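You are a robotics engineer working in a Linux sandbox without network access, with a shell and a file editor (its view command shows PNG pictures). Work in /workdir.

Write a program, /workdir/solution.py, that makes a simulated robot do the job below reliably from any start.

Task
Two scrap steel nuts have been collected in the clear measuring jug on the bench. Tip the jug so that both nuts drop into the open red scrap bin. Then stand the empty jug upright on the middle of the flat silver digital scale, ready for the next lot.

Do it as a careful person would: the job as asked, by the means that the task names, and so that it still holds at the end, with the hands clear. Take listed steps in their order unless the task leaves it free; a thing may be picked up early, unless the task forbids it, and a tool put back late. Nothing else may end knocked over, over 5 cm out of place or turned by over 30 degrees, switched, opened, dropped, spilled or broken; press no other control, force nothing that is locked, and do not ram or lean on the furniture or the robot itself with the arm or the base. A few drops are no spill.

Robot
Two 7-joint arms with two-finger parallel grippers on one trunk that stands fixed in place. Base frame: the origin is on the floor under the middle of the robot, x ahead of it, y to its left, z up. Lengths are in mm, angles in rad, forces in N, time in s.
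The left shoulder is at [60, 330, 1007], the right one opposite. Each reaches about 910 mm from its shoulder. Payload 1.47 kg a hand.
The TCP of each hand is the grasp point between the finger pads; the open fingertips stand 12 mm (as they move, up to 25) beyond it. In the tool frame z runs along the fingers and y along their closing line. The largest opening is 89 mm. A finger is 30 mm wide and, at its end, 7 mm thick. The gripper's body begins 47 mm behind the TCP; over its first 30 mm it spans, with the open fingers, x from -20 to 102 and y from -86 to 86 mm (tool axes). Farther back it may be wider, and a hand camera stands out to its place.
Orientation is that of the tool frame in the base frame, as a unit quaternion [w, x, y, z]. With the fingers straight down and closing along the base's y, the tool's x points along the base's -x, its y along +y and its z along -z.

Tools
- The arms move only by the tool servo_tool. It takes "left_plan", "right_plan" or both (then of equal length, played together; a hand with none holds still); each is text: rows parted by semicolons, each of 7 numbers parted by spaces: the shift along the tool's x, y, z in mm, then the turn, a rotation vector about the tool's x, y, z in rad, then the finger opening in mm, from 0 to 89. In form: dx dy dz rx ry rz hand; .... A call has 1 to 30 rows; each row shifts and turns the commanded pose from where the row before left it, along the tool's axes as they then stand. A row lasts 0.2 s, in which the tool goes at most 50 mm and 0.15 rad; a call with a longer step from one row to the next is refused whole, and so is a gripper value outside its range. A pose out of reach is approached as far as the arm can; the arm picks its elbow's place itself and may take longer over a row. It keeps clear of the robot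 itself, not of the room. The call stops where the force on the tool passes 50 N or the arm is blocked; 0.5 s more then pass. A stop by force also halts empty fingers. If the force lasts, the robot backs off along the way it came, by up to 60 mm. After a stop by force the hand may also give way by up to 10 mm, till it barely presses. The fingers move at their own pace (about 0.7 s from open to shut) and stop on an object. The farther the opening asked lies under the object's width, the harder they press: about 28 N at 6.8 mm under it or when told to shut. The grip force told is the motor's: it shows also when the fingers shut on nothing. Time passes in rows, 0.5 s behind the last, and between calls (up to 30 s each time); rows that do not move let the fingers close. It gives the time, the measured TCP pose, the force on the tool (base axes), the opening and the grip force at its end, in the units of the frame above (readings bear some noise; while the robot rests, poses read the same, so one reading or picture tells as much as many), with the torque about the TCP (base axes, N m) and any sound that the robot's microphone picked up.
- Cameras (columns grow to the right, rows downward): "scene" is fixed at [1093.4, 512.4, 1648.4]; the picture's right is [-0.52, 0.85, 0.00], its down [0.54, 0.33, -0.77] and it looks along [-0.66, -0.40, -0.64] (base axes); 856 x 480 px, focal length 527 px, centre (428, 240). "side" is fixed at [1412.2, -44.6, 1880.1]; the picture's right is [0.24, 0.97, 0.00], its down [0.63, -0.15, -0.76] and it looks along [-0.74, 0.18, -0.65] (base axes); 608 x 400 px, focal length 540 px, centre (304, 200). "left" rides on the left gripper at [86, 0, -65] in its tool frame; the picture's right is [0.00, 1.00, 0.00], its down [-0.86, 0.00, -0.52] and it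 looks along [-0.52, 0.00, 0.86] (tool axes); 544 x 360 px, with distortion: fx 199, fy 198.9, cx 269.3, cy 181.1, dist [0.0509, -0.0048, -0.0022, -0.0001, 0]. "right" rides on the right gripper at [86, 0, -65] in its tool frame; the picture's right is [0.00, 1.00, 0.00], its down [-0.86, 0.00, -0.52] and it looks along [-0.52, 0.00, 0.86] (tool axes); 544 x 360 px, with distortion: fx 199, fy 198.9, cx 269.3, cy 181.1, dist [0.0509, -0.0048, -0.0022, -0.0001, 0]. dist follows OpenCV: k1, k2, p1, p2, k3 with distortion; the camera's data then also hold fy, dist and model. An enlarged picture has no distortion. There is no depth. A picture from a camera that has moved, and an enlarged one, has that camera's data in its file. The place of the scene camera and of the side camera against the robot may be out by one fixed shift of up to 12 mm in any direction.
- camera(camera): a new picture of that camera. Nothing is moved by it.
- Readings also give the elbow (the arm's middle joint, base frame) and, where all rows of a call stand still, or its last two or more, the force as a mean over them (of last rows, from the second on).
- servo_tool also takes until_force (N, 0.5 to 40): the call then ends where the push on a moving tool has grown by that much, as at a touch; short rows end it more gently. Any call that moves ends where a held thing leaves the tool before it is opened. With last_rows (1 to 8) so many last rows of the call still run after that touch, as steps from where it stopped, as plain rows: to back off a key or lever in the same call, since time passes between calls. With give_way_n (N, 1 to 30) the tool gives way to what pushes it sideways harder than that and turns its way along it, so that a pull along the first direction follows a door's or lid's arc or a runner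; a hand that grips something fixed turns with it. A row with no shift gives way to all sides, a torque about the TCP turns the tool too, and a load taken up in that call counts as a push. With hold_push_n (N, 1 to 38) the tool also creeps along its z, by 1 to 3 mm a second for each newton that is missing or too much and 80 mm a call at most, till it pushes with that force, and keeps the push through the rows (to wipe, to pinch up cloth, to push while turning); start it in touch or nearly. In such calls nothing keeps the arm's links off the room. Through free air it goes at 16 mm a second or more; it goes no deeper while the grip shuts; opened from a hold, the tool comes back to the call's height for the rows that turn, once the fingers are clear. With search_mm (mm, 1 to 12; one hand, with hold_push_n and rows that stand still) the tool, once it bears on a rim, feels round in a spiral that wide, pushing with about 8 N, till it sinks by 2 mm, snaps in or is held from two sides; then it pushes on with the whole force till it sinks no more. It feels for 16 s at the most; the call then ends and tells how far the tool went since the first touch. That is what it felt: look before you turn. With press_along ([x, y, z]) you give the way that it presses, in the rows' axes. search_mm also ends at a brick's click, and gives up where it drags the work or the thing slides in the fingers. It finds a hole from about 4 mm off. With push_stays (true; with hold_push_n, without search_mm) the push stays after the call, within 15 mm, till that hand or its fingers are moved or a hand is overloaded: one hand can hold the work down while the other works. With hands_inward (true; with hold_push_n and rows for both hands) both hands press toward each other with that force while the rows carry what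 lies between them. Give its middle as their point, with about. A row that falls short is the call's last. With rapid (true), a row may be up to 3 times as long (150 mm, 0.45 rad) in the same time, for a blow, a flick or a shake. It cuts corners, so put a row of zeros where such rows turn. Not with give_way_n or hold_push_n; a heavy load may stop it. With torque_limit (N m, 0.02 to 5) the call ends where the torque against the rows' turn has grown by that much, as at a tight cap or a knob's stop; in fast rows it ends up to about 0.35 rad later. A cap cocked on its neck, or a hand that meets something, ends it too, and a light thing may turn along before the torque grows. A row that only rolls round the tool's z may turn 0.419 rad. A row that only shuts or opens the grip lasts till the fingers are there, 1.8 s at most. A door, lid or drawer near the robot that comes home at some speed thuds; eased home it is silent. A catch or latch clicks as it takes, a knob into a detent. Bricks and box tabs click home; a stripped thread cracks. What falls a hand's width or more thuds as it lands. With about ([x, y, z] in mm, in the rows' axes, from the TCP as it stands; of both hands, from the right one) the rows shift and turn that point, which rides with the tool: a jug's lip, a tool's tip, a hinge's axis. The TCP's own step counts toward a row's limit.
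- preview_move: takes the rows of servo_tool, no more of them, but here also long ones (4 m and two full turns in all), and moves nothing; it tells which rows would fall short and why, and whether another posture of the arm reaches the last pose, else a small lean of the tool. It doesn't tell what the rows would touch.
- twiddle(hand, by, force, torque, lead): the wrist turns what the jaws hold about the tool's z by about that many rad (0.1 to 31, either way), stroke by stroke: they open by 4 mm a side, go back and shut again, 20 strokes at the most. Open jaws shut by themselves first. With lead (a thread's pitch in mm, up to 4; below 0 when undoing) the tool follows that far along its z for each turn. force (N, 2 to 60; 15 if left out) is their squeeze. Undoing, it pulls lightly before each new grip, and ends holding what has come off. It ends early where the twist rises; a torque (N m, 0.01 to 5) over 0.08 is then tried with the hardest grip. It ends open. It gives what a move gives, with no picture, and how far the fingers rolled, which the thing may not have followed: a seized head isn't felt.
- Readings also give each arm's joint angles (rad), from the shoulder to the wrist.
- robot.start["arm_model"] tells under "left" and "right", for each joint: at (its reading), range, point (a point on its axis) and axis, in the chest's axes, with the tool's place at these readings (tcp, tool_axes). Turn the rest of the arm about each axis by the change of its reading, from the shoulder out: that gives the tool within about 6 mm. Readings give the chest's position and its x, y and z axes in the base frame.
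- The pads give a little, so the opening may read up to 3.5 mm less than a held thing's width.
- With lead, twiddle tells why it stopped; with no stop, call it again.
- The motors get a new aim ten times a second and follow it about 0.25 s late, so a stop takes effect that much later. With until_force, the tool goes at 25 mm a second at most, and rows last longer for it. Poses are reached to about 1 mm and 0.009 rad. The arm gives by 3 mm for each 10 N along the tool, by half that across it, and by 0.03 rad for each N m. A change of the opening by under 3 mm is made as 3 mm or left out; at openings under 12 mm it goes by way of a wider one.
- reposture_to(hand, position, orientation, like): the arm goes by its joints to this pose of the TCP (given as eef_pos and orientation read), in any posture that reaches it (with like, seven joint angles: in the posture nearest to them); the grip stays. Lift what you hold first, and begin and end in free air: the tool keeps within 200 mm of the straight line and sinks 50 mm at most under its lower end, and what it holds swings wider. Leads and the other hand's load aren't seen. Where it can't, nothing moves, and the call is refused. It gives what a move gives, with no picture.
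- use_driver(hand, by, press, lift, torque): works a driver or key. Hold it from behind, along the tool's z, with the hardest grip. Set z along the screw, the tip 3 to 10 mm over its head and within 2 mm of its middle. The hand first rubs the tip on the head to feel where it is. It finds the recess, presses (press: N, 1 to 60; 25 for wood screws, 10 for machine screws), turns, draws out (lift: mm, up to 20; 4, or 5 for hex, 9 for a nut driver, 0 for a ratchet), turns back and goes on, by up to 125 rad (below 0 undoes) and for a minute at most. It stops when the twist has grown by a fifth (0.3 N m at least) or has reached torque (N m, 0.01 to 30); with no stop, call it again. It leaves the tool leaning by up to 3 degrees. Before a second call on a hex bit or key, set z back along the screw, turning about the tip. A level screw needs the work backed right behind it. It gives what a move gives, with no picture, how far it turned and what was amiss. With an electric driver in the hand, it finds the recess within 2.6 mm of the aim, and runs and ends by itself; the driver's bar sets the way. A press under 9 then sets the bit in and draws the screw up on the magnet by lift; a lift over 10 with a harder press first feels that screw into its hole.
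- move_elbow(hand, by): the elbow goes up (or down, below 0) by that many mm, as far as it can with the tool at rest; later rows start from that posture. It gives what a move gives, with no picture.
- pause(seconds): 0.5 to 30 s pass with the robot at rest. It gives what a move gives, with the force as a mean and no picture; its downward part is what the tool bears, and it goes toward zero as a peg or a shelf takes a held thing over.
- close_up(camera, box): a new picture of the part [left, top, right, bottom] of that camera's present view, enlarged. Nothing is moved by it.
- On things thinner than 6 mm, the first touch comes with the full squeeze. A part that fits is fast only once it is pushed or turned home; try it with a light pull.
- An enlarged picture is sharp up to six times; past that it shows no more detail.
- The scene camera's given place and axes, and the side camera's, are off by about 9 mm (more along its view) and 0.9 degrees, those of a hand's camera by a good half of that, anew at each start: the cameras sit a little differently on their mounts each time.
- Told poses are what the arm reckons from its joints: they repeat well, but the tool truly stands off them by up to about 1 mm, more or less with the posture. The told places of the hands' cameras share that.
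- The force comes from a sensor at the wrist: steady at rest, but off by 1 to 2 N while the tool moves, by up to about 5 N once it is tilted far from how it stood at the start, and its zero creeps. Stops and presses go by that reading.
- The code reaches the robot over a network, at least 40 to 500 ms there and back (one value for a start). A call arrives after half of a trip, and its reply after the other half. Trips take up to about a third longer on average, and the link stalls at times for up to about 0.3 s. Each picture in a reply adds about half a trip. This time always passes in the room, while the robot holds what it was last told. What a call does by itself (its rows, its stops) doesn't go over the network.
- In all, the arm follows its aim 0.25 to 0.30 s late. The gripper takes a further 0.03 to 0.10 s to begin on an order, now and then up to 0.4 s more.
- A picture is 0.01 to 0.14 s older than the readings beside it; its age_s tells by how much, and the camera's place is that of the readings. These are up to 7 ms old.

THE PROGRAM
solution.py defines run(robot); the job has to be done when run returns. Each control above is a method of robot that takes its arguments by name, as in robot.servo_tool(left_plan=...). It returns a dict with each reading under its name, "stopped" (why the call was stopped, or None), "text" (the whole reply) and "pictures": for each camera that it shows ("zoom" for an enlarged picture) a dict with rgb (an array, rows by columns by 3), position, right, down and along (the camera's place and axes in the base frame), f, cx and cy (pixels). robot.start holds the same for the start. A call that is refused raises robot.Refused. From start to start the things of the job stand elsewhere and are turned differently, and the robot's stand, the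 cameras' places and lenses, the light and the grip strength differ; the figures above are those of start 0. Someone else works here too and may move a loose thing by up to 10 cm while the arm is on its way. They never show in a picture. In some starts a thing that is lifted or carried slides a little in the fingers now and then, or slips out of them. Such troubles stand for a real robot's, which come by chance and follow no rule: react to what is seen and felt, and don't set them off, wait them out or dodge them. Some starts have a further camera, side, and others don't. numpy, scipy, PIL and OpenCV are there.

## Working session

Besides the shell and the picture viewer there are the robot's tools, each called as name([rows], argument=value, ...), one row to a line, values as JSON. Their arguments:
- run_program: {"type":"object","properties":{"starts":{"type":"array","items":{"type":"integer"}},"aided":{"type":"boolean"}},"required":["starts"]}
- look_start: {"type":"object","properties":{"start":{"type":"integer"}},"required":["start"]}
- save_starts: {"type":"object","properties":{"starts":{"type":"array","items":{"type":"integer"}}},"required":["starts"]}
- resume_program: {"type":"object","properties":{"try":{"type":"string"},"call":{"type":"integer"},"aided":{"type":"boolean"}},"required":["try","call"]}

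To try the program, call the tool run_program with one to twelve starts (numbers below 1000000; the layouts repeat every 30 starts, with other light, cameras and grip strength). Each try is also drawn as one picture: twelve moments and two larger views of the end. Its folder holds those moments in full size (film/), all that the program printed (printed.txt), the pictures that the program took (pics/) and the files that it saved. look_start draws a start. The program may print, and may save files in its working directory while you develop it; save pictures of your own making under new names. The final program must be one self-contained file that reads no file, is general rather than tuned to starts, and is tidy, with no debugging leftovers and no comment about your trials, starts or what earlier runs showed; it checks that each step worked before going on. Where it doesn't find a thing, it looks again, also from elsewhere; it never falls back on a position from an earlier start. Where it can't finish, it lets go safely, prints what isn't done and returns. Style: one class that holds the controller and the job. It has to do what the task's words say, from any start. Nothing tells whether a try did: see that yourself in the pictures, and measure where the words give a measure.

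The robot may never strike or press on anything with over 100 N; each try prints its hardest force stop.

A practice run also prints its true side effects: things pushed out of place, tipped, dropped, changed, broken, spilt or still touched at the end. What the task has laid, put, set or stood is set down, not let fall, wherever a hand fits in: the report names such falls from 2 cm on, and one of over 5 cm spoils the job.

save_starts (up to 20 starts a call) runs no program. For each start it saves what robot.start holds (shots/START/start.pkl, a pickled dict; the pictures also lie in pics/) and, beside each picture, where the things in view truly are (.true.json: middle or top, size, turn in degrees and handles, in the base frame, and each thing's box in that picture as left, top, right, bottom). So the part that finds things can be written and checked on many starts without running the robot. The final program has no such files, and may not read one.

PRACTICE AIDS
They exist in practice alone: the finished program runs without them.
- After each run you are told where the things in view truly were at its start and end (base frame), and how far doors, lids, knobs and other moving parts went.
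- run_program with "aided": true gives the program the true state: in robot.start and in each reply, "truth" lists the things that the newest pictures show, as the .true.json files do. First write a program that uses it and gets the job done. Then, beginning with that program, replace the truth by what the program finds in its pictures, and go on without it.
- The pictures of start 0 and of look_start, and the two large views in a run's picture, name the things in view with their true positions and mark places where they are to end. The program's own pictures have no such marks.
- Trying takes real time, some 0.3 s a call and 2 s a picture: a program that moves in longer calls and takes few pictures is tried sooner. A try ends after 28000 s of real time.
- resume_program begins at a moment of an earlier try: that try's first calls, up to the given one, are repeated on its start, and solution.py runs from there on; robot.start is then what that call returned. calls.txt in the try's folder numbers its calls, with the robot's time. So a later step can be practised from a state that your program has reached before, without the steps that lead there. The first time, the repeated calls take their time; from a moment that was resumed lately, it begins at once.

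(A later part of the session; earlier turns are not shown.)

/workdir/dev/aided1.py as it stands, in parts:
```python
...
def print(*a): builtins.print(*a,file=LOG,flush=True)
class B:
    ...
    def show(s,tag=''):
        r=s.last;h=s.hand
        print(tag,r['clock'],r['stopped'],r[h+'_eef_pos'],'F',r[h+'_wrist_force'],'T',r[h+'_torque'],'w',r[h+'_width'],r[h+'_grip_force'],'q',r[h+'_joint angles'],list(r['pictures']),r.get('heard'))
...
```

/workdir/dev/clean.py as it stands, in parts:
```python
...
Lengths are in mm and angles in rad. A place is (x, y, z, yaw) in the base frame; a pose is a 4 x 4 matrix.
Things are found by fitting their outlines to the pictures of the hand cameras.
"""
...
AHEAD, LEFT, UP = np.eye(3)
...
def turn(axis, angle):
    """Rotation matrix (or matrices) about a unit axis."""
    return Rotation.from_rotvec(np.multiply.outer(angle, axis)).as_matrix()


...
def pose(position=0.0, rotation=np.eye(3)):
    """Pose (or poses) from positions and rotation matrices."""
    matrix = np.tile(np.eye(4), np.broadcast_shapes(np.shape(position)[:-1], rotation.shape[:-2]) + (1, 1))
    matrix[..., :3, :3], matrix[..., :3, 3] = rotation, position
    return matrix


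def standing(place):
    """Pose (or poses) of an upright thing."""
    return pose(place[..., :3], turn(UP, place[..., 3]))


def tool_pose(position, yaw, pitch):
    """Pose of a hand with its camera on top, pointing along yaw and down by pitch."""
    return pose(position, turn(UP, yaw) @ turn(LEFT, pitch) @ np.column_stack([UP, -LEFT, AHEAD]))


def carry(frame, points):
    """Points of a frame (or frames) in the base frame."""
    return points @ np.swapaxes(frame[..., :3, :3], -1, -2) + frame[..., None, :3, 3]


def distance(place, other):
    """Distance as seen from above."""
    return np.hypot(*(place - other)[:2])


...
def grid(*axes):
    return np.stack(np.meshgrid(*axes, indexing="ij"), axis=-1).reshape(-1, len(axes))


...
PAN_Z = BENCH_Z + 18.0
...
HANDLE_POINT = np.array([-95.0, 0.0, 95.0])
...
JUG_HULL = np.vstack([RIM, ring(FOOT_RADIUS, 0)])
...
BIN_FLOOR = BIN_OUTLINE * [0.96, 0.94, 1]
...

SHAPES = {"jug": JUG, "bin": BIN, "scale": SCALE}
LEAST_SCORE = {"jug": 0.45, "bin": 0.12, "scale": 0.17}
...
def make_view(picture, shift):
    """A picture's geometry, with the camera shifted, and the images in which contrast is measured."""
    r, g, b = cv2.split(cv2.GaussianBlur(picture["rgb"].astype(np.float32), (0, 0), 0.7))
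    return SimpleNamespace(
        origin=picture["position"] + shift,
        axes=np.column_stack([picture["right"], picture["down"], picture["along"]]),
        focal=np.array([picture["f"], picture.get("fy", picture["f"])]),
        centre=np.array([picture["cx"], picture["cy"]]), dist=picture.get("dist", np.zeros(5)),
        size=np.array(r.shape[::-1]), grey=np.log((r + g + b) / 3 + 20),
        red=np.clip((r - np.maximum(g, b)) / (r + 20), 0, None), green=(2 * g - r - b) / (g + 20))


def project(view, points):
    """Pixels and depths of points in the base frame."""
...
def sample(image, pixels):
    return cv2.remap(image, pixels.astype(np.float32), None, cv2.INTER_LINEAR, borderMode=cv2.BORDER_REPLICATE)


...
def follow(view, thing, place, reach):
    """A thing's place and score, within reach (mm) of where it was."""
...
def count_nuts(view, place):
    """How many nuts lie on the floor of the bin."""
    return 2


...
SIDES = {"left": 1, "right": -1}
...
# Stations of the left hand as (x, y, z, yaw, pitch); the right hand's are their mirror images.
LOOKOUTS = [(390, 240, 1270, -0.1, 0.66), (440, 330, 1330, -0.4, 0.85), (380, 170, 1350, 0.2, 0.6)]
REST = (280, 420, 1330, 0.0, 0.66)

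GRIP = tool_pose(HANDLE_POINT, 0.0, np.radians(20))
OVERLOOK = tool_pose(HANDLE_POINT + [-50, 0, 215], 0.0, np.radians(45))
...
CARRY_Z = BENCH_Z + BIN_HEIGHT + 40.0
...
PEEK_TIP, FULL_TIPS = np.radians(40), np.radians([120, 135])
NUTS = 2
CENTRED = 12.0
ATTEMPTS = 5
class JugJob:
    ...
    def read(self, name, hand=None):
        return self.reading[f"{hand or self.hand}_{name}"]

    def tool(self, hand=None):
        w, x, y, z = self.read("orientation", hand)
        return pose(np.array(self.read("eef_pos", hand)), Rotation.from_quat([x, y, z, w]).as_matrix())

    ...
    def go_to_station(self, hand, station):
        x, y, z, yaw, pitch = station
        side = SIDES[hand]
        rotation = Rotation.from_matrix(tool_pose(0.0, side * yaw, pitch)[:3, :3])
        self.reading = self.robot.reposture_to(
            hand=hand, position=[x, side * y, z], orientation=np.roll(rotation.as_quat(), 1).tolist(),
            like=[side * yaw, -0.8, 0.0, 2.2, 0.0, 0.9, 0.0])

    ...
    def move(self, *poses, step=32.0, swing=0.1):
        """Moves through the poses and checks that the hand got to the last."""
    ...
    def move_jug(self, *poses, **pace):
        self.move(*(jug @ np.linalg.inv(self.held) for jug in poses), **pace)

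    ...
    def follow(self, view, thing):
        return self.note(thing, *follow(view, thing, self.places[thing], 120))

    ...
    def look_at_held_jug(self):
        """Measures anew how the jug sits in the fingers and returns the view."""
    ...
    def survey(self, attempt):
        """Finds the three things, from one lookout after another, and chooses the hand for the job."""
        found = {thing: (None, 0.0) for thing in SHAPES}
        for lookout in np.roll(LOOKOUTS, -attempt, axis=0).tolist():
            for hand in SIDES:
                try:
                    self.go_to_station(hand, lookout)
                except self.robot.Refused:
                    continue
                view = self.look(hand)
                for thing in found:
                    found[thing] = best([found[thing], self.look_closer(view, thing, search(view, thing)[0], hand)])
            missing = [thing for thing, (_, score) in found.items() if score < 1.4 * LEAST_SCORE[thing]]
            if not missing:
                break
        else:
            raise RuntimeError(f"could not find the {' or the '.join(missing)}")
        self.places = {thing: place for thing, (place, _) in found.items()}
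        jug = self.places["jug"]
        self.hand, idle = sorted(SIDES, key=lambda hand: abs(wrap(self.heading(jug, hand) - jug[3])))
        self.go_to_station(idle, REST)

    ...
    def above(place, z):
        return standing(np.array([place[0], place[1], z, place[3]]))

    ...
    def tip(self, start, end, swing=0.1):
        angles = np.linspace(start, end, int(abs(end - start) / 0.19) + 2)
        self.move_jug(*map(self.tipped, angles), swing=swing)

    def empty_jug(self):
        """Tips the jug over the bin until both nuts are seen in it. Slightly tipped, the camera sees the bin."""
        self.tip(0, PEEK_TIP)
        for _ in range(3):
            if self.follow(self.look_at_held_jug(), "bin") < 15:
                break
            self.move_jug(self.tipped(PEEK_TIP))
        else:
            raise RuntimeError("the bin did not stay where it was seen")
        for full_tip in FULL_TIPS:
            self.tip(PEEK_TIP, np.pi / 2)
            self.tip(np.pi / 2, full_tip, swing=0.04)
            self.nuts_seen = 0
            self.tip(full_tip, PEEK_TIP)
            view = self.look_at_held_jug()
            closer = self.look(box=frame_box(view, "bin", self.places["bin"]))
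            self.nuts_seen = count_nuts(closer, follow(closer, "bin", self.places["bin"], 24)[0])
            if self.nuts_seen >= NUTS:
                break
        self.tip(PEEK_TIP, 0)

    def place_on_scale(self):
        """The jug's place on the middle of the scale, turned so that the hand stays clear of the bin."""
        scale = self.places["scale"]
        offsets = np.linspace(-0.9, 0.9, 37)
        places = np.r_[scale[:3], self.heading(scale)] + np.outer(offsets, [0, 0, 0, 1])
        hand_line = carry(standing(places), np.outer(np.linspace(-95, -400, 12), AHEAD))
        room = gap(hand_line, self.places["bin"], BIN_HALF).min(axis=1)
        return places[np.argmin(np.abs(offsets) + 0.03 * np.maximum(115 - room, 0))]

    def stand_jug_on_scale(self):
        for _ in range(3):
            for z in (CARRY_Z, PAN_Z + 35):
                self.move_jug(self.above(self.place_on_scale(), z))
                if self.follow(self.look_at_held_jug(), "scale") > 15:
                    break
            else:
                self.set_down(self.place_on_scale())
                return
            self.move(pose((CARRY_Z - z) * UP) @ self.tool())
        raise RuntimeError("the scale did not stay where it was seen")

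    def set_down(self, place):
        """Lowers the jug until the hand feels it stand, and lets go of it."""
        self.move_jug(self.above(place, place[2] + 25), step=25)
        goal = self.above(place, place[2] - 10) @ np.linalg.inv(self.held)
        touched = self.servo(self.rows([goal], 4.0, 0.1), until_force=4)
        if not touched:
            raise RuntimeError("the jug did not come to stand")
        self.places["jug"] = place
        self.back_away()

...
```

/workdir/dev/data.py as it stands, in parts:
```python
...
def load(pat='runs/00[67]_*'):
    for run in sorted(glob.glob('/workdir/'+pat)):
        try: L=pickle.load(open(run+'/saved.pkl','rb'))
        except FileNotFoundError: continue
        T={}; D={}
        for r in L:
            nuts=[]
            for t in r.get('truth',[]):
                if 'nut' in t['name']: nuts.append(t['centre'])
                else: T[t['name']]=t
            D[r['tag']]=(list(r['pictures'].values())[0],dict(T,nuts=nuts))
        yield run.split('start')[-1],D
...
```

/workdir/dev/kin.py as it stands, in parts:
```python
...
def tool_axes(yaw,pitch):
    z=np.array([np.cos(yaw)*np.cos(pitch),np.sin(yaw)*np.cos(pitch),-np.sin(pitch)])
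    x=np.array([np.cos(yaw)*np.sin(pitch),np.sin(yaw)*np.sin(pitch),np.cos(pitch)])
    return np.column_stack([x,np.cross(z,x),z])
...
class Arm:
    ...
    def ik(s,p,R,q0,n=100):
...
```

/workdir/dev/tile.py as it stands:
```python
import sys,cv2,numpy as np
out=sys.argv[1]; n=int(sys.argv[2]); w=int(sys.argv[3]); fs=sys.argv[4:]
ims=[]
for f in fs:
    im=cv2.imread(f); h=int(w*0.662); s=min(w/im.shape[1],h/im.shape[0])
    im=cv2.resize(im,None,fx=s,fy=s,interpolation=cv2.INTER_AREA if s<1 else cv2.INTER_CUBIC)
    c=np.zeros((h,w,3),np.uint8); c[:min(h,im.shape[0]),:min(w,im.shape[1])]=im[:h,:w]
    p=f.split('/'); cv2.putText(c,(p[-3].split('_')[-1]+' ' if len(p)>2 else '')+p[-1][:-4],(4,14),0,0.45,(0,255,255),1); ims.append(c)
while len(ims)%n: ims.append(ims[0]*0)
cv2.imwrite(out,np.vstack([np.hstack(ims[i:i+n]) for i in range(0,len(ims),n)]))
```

```bash
cd /workdir; ls runs/008_start96/pics | grep png | tr '\n' ' '; python3 dev/tile.py dev/v.png 4 480 runs/008_start100/pics/{002_left,025_left,029_left,033_left}.png runs/008_start96/pics/{025_right,029_right,033_right,035_right}.png
python3 - <<'EOF'
import sys,pickle,numpy as np
sys.path.insert(0,'/workdir/dev')
from kin import *
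np.set_printoptions(precision=2,suppress=True)
print([ (lambda s:(s['chest position'],np.round(s['chest axes'][0],3).tolist()))(pickle.load(open('/workdir/shots/%d/start.pkl'%i,'rb'))) for i in (0,1,6,7,22,33,36)])
s=pickle.load(open('/workdir/shots/0/start.pkl','rb'))
for hand,side in (('left',1),('right',-1)):
    a=Arm(s,hand); print(a.rng.T)
    for st in [(390, 240, 1270, -0.1, 0.66), (440, 330, 1330, -0.4, 0.85), (380, 170, 1350, 0.2, 0.6),(280, 420, 1330, 0.0, 0.66),(300, 420, 1330, 0.2, 0.85)]:
        print(hand,st,*a.ik(np.array([st[0],side*st[1],st[2]]),tool_axes(side*st[3],st[4]),[0,-0.8,0,2.2,0,0.9,0]))
EOF
```

```text
000_left.png 000_right.png 000_scene.png 000_side.png 003_left.png 004_zoom.png 005_zoom.png 006_zoom.png 009_right.png 010_zoom.png 011_zoom.png 012_zoom.png 016_right.png 017_zoom.png 020_right.png 022_right.png 024_right.png 028_right.png 031_right.png 037_right.png 038_zoom.png 042_right.png 044_right.png 052_right.png 053_zoom.png 054_right.png [([-0.0, 0.0, 1007.1], [1.0, -0.0, 0.0]), ([-0.1, 0.1, 1006.8], [1.0, -0.0, 0.0]), ([-0.1, -0.0, 1006.8], [1.0, 0.0, 0.0]), ([0.0, 0.1, 1006.9], [1.0, -0.0, 0.0]), ([-0.1, 0.0, 1007.0], [1.0, -0.0, 0.0]), ([0.0, 0.2, 1006.9], [1.0, -0.0, 0.0]), ([0.1, -0.2, 1006.9], [1.0, 0.0, 0.0])]
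[[-3.05 -2.02 -3.05 -0.05 -3.05 -1.66 -3.05]
 [ 3.05  2.06  3.05  3.16  3.05  3.11  3.05]]
left (390, 240, 1270, -0.1, 0.66) [ 0.06 -1.    0.15  2.34  0.05  0.89  0.09] True
left (440, 330, 1330, -0.4, 0.85) [ 0.26 -0.62 -0.25  1.81  0.12  1.27 -0.39] True
left (380, 170, 1350, 0.2, 0.6) [-0.19 -0.88  0.48  1.94 -0.05  1.12  0.5 ] True
left (280, 420, 1330, 0.0, 0.66) [-0.01 -1.18 -0.2   2.13 -0.05  1.28 -0.18] True
left (300, 420, 1330, 0.2, 0.85) [-0.11 -0.98 -0.11  1.97 -0.09  1.42 -0.02] True
[[-3.05 -2.02 -3.05 -0.05 -3.05 -1.66 -3.05]
 [ 3.05  2.06  3.05  3.16  3.05  3.11  3.05]]
right (390, 240, 1270, -0.1, 0.66) [ 0.06 -1.    0.15  2.34  0.05  0.89  0.09] True
right (440, 330, 1330, -0.4, 0.85) [ 0.26 -0.62 -0.25  1.81  0.12  1.27 -0.39] True
right (380, 170, 1350, 0.2, 0.6) [-0.19 -0.88  0.48  1.94 -0.05  1.12  0.5 ] True
right (280, 420, 1330, 0.0, 0.66) [-0.01 -1.18 -0.2   2.13 -0.05  1.28 -0.18] True
right (300, 420, 1330, 0.2, 0.85) [-0.11 -0.98 -0.1   1.97 -0.09  1.42 -0.02] True[ WARN:0@0.012] global loadsave.cpp:275 findDecoder imread_('runs/008_start100/pics/002_left.png'): can't open/read file: check file path/integrity
Traceback (most recent call last):
  File "/workdir/dev/tile.py", line 5, in <module>
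    im=cv2.imread(f); h=int(w*0.662); s=min(w/im.shape[1],h/im.shape[0])
                                              ^^^^^^^^
AttributeError: 'NoneType' object has no attribute 'shape'
```

View /workdir/dev/v.png

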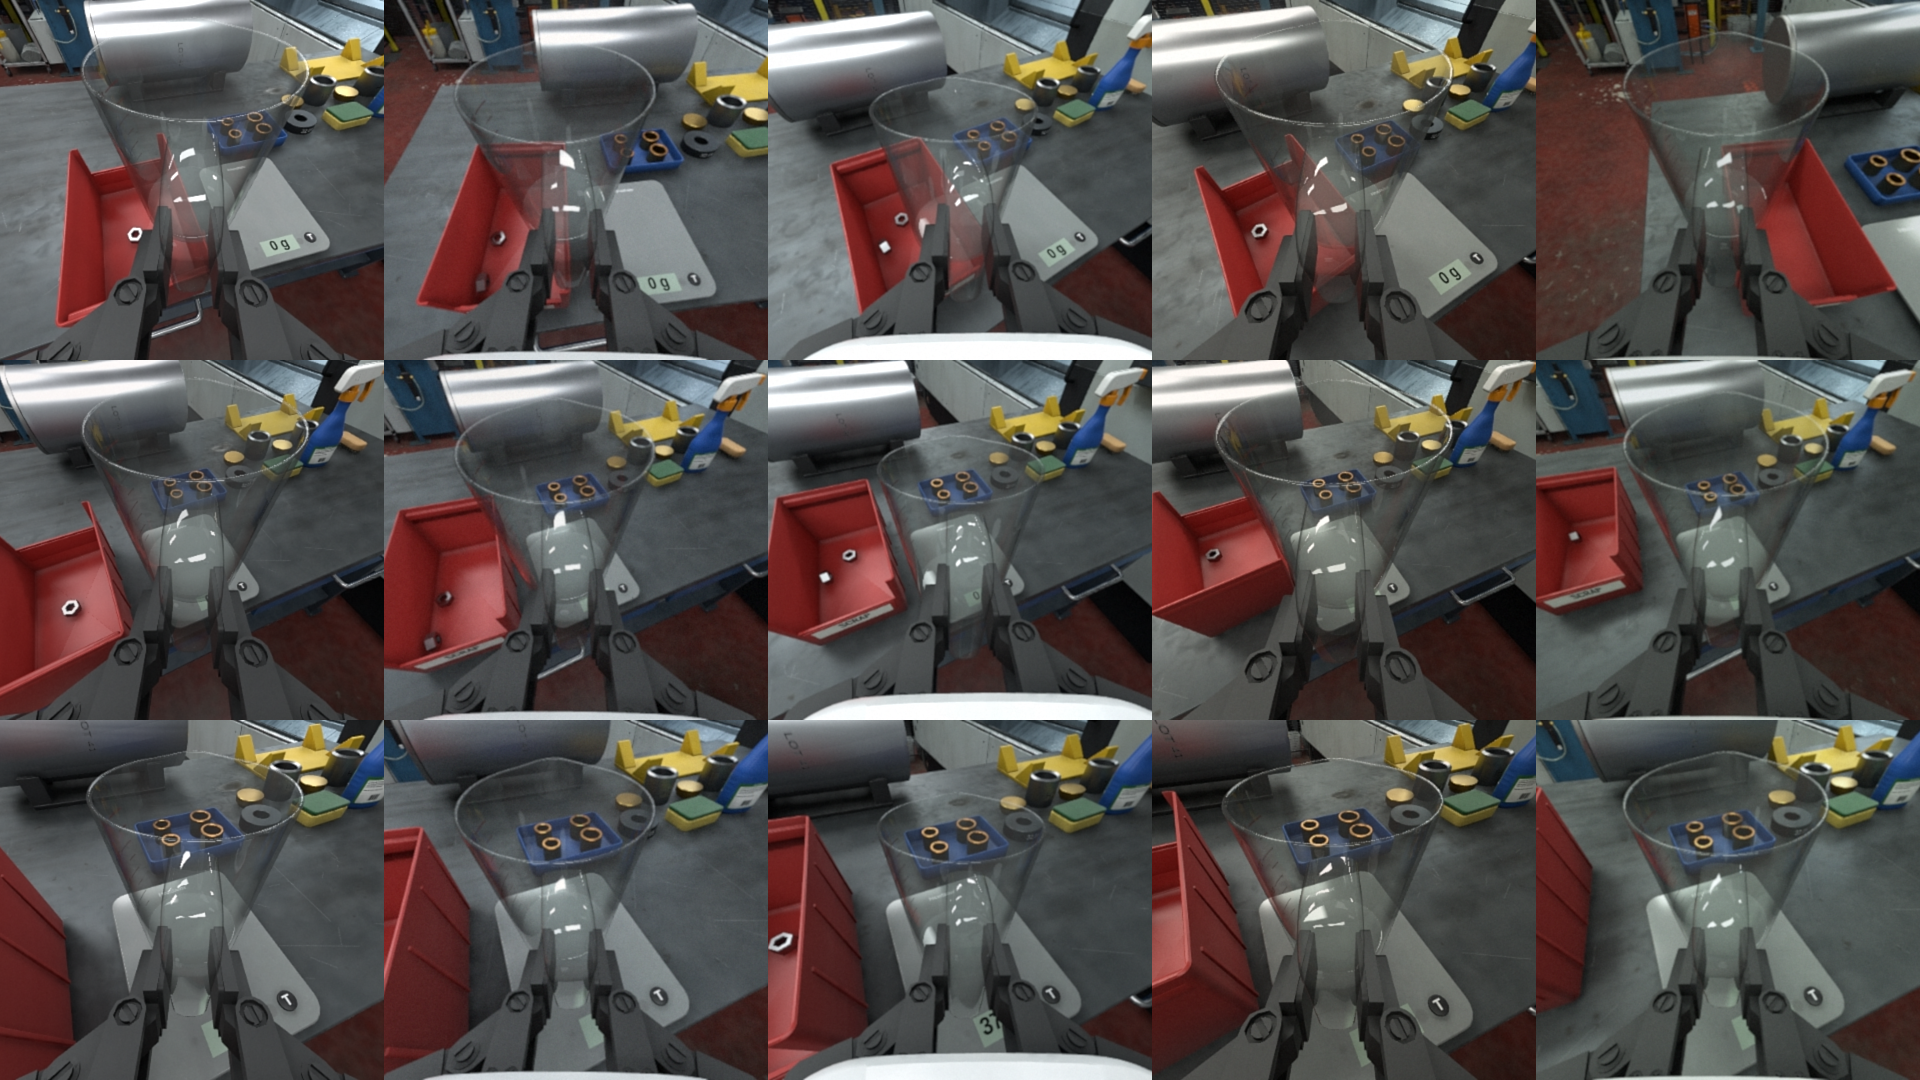

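```bash
cd /workdir; cat > dev/show.py <<'EOF'
# usage: show.py NCOL WIDTH run:n,n,n ...   (n = call number in log.txt)
import sys,pickle,glob,cv2,numpy as np
nc,w=int(sys.argv[1]),int(sys.argv[2]); h=int(w*0.662); ims=[]
for a in sys.argv[3:]:
    s,ns=a.split(':'); run=sorted(glob.glob('/workdir/runs/*_start'+s))[-1]; L={r['n']:r for r in pickle.load(open(run+'/saved.pkl','rb'))}
    for n in ns.split(','):
        for r in ([L[int(n)]] if n.isdigit() else [r for r in L.values() if r['who'].startswith(n)]):
            im=cv2.resize(list(r['pictures'].values())[0]['rgb'][:,:,::-1],(w,h),interpolation=cv2.INTER_AREA)
            cv2.putText(im,'%s:%d'%(s,r['n']),(4,14),0,0.5,(0,255,255),1); ims.append(im)
while len(ims)%nc: ims.append(0*ims[0])
cv2.imwrite('/workdir/dev/v.png',np.vstack([np.hstack(ims[i:i+nc]) for i in range(0,len(ims),nc)]))
EOF
python3 dev/show.py 4 480 100:2,25,29,33 96:25,29,33,35
```

```text
(no output)
```

View /workdir/dev/v.png

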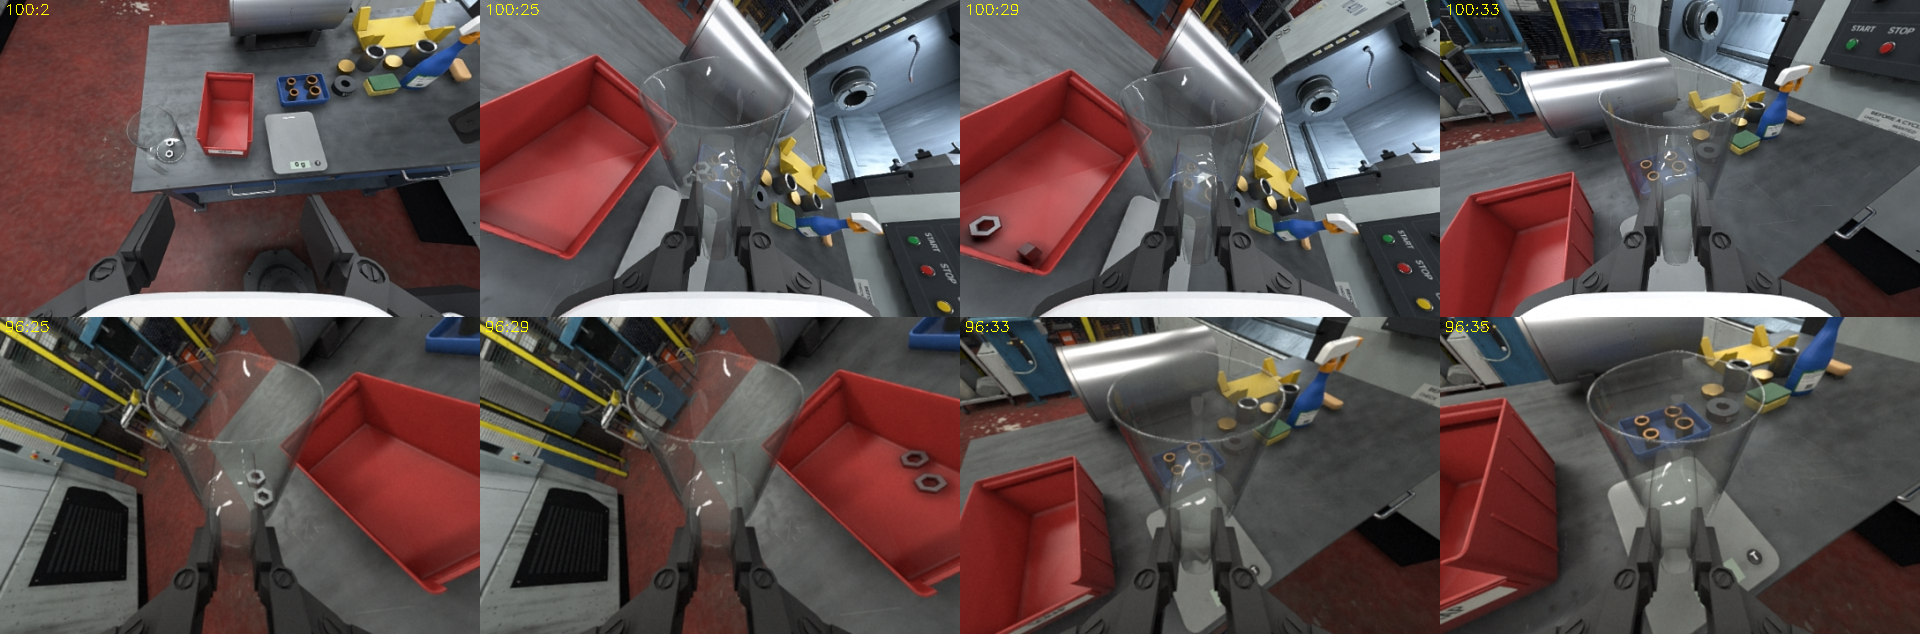

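```bash
cd /workdir; cat > dev/e5.py <<'EOF'
import sys; sys.path.insert(0,'/workdir/dev')
from clean import *
import itertools
mask=np.zeros((360,544),np.uint8); cv2.fillPoly(mask,[np.array([(222,200),(322,200),(345,275),(410,330),(450,360),(95,360),(135,330),(200,275)])],1)
CAM=pose([86,0,-65],np.array([[0,1,0],[-.856,0,-.517],[-.517,0,.856]]).T)
pts=grid(np.linspace(-100,100,11),np.linspace(-57,57,7),[12])
res=[]
for pitch,roll,back,camz in itertools.product((20,25),(25,30,35,40),(60,80,100,120),(1240,1280)):
    fr=[];jj=[]
    for rel in np.radians([-45,-30,-15,0,15,30,45]):
        B=standing(np.array([0,0,850,rel])); loc=np.clip(turn(UP,-rel)@[-back,0,0],[-110,-55,0],[110,55,0])
        o=carry(B,loc)[0]; o[2]=camz
        R=tool_pose(0.,0,np.radians(pitch))[:3,:3]@turn(UP,-np.radians(roll))
        v=SimpleNamespace(origin=o,axes=R@CAM[:3,:3],focal=np.array([199,199.]),centre=np.array([272,180.]),dist=np.array([.05,-.005,0,0,0]),size=np.array([544,360]))
        px=project(v,carry(B,pts))[0]; ok=np.all((px>8)&(px<v.size-8),axis=1); ip=np.clip(px.astype(int),0,[543,359]); ok&=mask[ip[:,1],ip[:,0]]==0
        fr.append(ok.mean()); jj.append(np.mean(np.abs(px[:,0]-272)<55+np.clip(230-px[:,1],0,150)*0.35))
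    T=pose(o-R@[86,0,-65],R); low=carry(T@np.linalg.inv(GRIP)@pose(HANDLE_POINT,turn(LEFT,0.2))@pose(-HANDLE_POINT),JUG_HULL)[:,2].min()
    res.append((np.mean(fr)-0.3*np.mean(jj),pitch,roll,back,camz,np.mean(fr),min(fr),np.mean(jj),low))
for r in sorted(res)[::-1][:14]: print('%.3f pitch %d roll %d back %d z %d vis %.3f min %.2f behindjug %.2f low %.0f'%r)
EOF
python3 dev/e5.py
cat > solution.py <<'EOF'
exec(open('/workdir/dev/clean.py').read()) if False else None
EOF
cat dev/clean.py > solution.py; cat >> solution.py <<'EOF'
def run(robot):
    def go(hand,st,like):
        side=SIDES[hand]; x,y,z,yaw,pitch=st
        q=np.roll(Rotation.from_matrix(tool_pose(0.0, side * yaw, pitch)[:3, :3]).as_quat(),1).tolist()
        try:
            r=robot.reposture_to(hand=hand,position=[x,side*y,z],orientation=q,like=like); print(hand,st,r['clock'],r[hand+'_joint angles'])
        except robot.Refused as e: print('refused',e)
    print(robot.start['left_joint angles'],robot.start['right_joint angles'])
    for hand in SIDES:
        go(hand,(390, 240, 1270, -0.1, 0.66),[0.06,-1.,0.15,2.34,0.05,0.89,0.09])
    for hand in SIDES:
        go(hand,(400, 200, 1250, 0., 0.66),[0.52,-0.88,0.05,2.32,-0.5,0.95,0.7])
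    for hand in SIDES:
        go(hand,(300, 420, 1330, 0.2, 0.85),[-0.11,-0.98,-0.1,1.97,-0.09,1.42,-0.02])
    r=robot.preview_move(left_plan='0 0 0 0 0 2 60;0 0 900 0 0 0 60'); print({k:v for k,v in r.items() if k in('text','stopped')},list(r))
EOF
```

```text
0.996 pitch 25 roll 40 back 80 z 1280 vis 0.996 min 0.99 behindjug 0.00 low 1059
0.996 pitch 20 roll 40 back 120 z 1280 vis 0.996 min 0.97 behindjug 0.00 low 1069
0.995 pitch 25 roll 40 back 100 z 1280 vis 0.996 min 0.97 behindjug 0.00 low 1059
0.993 pitch 20 roll 40 back 100 z 1280 vis 0.993 min 0.99 behindjug 0.00 low 1069
0.991 pitch 25 roll 40 back 60 z 1280 vis 0.991 min 0.97 behindjug 0.00 low 1059
0.989 pitch 20 roll 40 back 100 z 1240 vis 0.989 min 0.97 behindjug 0.00 low 1029
0.987 pitch 25 roll 40 back 80 z 1240 vis 0.989 min 0.97 behindjug 0.01 low 1019
0.984 pitch 20 roll 40 back 120 z 1240 vis 0.985 min 0.94 behindjug 0.00 low 1029
0.982 pitch 25 roll 40 back 120 z 1280 vis 0.991 min 0.95 behindjug 0.03 low 1059
0.980 pitch 25 roll 40 back 100 z 1240 vis 0.991 min 0.95 behindjug 0.04 low 1019
0.980 pitch 25 roll 40 back 60 z 1240 vis 0.980 min 0.96 behindjug 0.00 low 1019
0.972 pitch 20 roll 40 back 80 z 1280 vis 0.972 min 0.95 behindjug 0.00 low 1069
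0.961 pitch 25 roll 40 back 120 z 1240 vis 0.981 min 0.91 behindjug 0.07 low 1019
0.959 pitch 20 roll 40 back 80 z 1240 vis 0.959 min 0.92 behindjug 0.00 low 1029
```

run_program(starts=[100,96], aided=true)

```text
start 100: the program ran to its end; ended at 24 s after 7 calls; force stops 0; side effects: none; picture: runs/009_start100/film.png
truly, at the start (base frame, mm): measuring jug middle [635.0, 435.0, 922.0], turned 180.0 degrees; scrap bin middle [722.0, 237.0, 912.0], turned -98.0 degrees; M16 nut middle [630.0, 435.0, 860.0], turned -90.0 degrees; M16 nut middle [670.0, 435.0, 860.0], turned -90.0 degrees; kitchen scale pan top [658.0, 25.0, 868.0], turned -90.0 degrees; kitchen scale tare button middle [554.0, -30.0, 869.0], slid to -0.0 (shut 0.0, open 2.0); kitchen scale middle [640.0, 25.0, 859.0], turned -90.0 degrees
truly, at the end (base frame, mm): measuring jug middle [635.0, 435.0, 922.0], turned 180.0 degrees; scrap bin middle [722.0, 237.0, 912.0], turned -98.0 degrees; M16 nut middle [630.0, 435.0, 860.0], turned -90.0 degrees; M16 nut middle [670.0, 435.0, 860.0], turned -90.0 degrees; kitchen scale pan top [658.0, 25.0, 868.0], turned -90.0 degrees
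truly, parts that move: kitchen scale tare button slides from 0 (shut) to 2 (open) mm: -0 at the start, -0 to -0 on the way, -0 at the end
[0.932, -0.702, -0.298, 1.784, -0.213, 2.03, -2.536] [0.442, 0.316, 0.288, 0.836, -0.096, 2.0, -2.466]
left (390, 240, 1270, -0.1, 0.66) 5.0 [1.489, -0.604, -0.367, 1.817, 2.171, -1.367, -2.176]
right (390, 240, 1270, -0.1, 0.66) 11.1 [1.491, -0.611, -0.367, 1.824, 2.166, -1.363, -2.173]
left (400, 200, 1250, 0.0, 0.66) 15.3 [0.517, -0.888, 0.047, 2.327, -0.504, 0.942, 0.702]
right (400, 200, 1250, 0.0, 0.66) 19.7 [0.518, -0.885, 0.047, 2.321, -0.499, 0.951, 0.7]
left (300, 420, 1330, 0.2, 0.85) 21.6 [-0.11, -0.977, -0.106, 1.969, -0.087, 1.422, -0.023]
right (300, 420, 1330, 0.2, 0.85) 23.3 [-0.115, -0.979, -0.106, 1.97, -0.084, 1.421, -0.026]
{'stopped': None, 'text': 'left hand would fall short: row 2 (row 2: the arm is stretched; short by 20.0 mm and 0.0 rad; no clear posture reaches the last pose from here)'} ['stopped', 'text', 'left hand would fall short', 'truth', 'pictures']

start 96: the program ran to its end; ended at 23 s after 7 calls; force stops 0; side effects: none; picture: runs/009_start96/film.png
truly, at the start (base frame, mm): measuring jug middle [487.0, 129.0, 922.0], turned -135.0 degrees; scrap bin middle [704.0, 99.0, 912.0], turned -49.0 degrees; M16 nut middle [483.0, 125.0, 860.0], turned -45.0 degrees; M16 nut middle [511.0, 154.0, 860.0], turned -45.0 degrees; kitchen scale pan top [793.0, -145.0, 868.0], turned -45.0 degrees
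truly, at the end (base frame, mm): measuring jug middle [487.0, 129.0, 922.0], turned -135.0 degrees; scrap bin middle [704.0, 99.0, 912.0], turned -49.0 degrees; M16 nut middle [483.0, 125.0, 860.0], turned -45.0 degrees; M16 nut middle [511.0, 154.0, 860.0], turned -45.0 degrees; kitchen scale pan top [793.0, -145.0, 868.0], turned -45.0 degrees
[1.23, -0.337, -0.494, 1.532, -0.166, 1.902, -2.436] [0.702, -0.239, 0.073, 1.497, 0.017, 1.883, -2.365]
left (390, 240, 1270, -0.1, 0.66) 5.1 [1.485, -0.604, -0.363, 1.817, 2.171, -1.367, -2.178]
right (390, 240, 1270, -0.1, 0.66) 10.5 [1.489, -0.609, -0.367, 1.82, 2.171, -1.365, -2.173]
left (400, 200, 1250, 0.0, 0.66) 14.7 [0.522, -0.885, 0.044, 2.323, -0.501, 0.948, 0.696]
right (400, 200, 1250, 0.0, 0.66) 19.1 [0.524, -0.887, 0.04, 2.323, -0.499, 0.946, 0.691]
left (300, 420, 1330, 0.2, 0.85) 20.8 [-0.112, -0.981, -0.105, 1.97, -0.084, 1.422, -0.021]
right (300, 420, 1330, 0.2, 0.85) 22.6 [-0.11, -0.977, -0.108, 1.967, -0.084, 1.424, -0.028]
{'stopped': None, 'text': 'left hand would fall short: row 2 (row 2: the arm is stretched; short by 20.0 mm and 0.0 rad; no clear posture reaches the last pose from here)'} ['stopped', 'text', 'left hand would fall short', 'truth', 'pictures']
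```

```bash
cd /workdir; python3 - <<'EOF'
import re
s=open('dev/clean.py').read()
def rep(a,b):
    global s
    assert s.count(a)==1,(s.count(a),a); s=s.replace(a,b)
rep('''    """How many nuts lie on the floor of the bin."""
    return 2
''','''    """How many nuts lie in the bin, by the spots on its floor that differ from their surroundings."""
    cell = 1.5
    u, v = np.meshgrid(np.arange(-135, 135, cell), np.arange(-90, 90, cell))
    floor = carry(standing(place), np.stack([u, v, np.full_like(u, 10)], axis=-1))
    top = cv2.GaussianBlur(sample(view.rgb, project(view, floor)[0]), (0, 0), 1.0)
    contrast = np.linalg.norm(np.log((top + 15.0) / (cv2.medianBlur(top, 35) + 15.0)), axis=-1)
    spots = np.uint8((contrast > 0.3) & (np.abs(u) < BIN_FLOOR[2, 0]) & (np.abs(v) < BIN_FLOOR[2, 1]))
    for operation, size in ((cv2.MORPH_CLOSE, 5), (cv2.MORPH_OPEN, 5)):
        spots = cv2.morphologyEx(spots, operation, cv2.getStructuringElement(cv2.MORPH_ELLIPSE, (size, size)))
    areas = cv2.connectedComponentsWithStats(spots)[2][1:, cv2.CC_STAT_AREA] * cell ** 2
    return int(np.sum(areas > 0.2 * NUT_AREA) + np.sum(areas > 1.45 * NUT_AREA))
''')
rep('''size=np.array(r.shape[::-1]), grey''','''size=np.array(r.shape[::-1]), rgb=picture["rgb"], grey''')
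rep('''SHAPES = {''','''NUTS, NUT_AREA = 2, 560.0

SHAPES = {''')
rep('NUTS = 2\nCENTRED','CENTRED')
rep('''LOOKOUTS = [(390, 240, 1270, -0.1, 0.66), (440, 330, 1330, -0.4, 0.85), (380, 170, 1350, 0.2, 0.6)]
REST = (280, 420, 1330, 0.0, 0.66)
''','''LOOKOUTS = [(400, 200, 1250, 0.0, 0.66), (440, 330, 1330, -0.4, 0.85), (380, 380, 1260, 0.1, 0.66)]
REST = (300, 420, 1330, 0.2, 0.85)
POSTURE = [0.52, -0.88, 0.05, 2.32, -0.5, 0.95, 0.7]  # elbow up, with room for the wrist to roll
CAMERA = np.array([86.0, 0.0, -65.0])  # in the tool frame
''')
rep('''orientation=np.roll(rotation.as_quat(), 1).tolist(),
            like=[side * yaw, -0.8, 0.0, 2.2, 0.0, 0.9, 0.0])''','''orientation=np.roll(rotation.as_quat(), 1).tolist(), like=POSTURE)''')
rep('''GRIP = tool_pose(HANDLE_POINT, 0.0, np.radians(20))''','''GRIP_PITCH = np.radians(20)
GRIP = tool_pose(HANDLE_POINT, 0.0, GRIP_PITCH)''')
rep('''        for lookout in np.roll(LOOKOUTS, -attempt, axis=0).tolist():
            for hand in SIDES:
''','''        for index, lookout in enumerate(LOOKOUTS):
            for hand in sorted(SIDES, key=lambda hand: SIDES[hand] * self.tool(hand)[1, 3]):
''')
rep('''            if not missing:
                break
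        else:
''','''            if not missing and index >= attempt - 1:
                break
        if missing:
''')
a=s.index('    def empty_jug(self):'); b=s.index('    def place_on_scale')
s=s[:a]+'''    def peek_into_bin(self):
        """Rolls the hand over the bin's near end, so that the camera sees all its floor beside the jug."""
        bin_place = self.places["bin"]
        heading = self.heading(bin_place)
        near_end = np.clip(turn(UP, heading - bin_place[3]) @ (-105 * AHEAD), [-110, -55, 0], [110, 55, 0])
        camera = carry(standing(bin_place), near_end + 410 * UP)[0]
        roll = turn(UP, -SIDES[self.hand] * PEEK_TIP)
        self.move(tool_pose(camera, heading, GRIP_PITCH) @ pose(0.0, roll) @ pose(-CAMERA))
        return self.look_at_held_jug()

    def empty_jug(self):
        """Tips the jug over the bin, and once more and further if the nuts are not both seen in it."""
        for _ in range(3):
            if self.follow(self.peek_into_bin(), "bin") < 25:
                break
        else:
            raise RuntimeError("the bin did not stay where it was seen")
        for full_tip in FULL_TIPS:
            self.tip(PEEK_TIP, np.pi / 2)
            self.tip(np.pi / 2, full_tip, swing=0.04)
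            self.nuts_seen = 0
            self.tip(full_tip, PEEK_TIP)
            view = self.peek_into_bin()
            self.follow(view, "bin")
            self.nuts_seen = count_nuts(view, self.places["bin"])
            if self.nuts_seen >= NUTS:
                break

'''+s[b:]
a=s.index('    def stand_jug_on_scale(self):'); b=s.index('    def set_down')
s=s[:a]+'''    def stand_jug_on_scale(self):
        """Measures the scale from beside it and again from just above its pan, then sets the jug down."""
        for _ in range(3):
            over = self.above(self.place_on_scale(), CARRY_Z)
            toward_bin = np.sign(over[:3, 1] @ (self.places["bin"][:3] - over[:3, 3]))
            self.move_jug(over @ pose([-70, 130 * toward_bin, 0]))
            self.follow(self.look_at_held_jug(), "scale")
            place = self.place_on_scale()
            self.move_jug(self.above(place, CARRY_Z), self.above(place, PAN_Z + 35))
            scale, score = follow(self.look_at_held_jug(), "scale", self.places["scale"], 120)
            if score > LEAST_SCORE["scale"] and distance(scale, place) < 15:
                self.places["scale"] = scale
                self.set_down(self.place_on_scale())
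                return
            self.move_jug(self.above(place, CARRY_Z))
        raise RuntimeError("the scale did not stay where it was seen")

'''+s[b:]
open('dev/clean.py','w').write(s)
EOF
cat dev/clean.py dev/tail.py > solution.py; python3 -c "import solution"; rm -f log.txt
cat > dev/rep.py <<'EOF'
# compact report of a batch: rep.py 010
import sys,glob,re
for run in sorted(glob.glob('/workdir/runs/%s_*'%sys.argv[1])):
    L=open(run+'/log.txt').read().split('\n'); out=[]; who=''
    for l in L:
        m=re.match(r'\d+ PIC (\w+)',l)
        if m and m[1]!=who: who=m[1]; out.append('| '+who[:5])
        m=re.match(r'\s+= (\w+) (\w+).* sc (\S+)',l)
        if m and m[1]!='search': out.append(('h' if m[1]=='fit_held_jug' else m[2][0])+'%d'%(100*float(m[3])))
        if 'count_nuts' in l: out.append('N'+l.split()[-1])
        if 'REFUSED' in l: out.append('REFUSED')
    print(run.split('start')[-1],' '.join(out))
EOF
```

```text
(no output)
```

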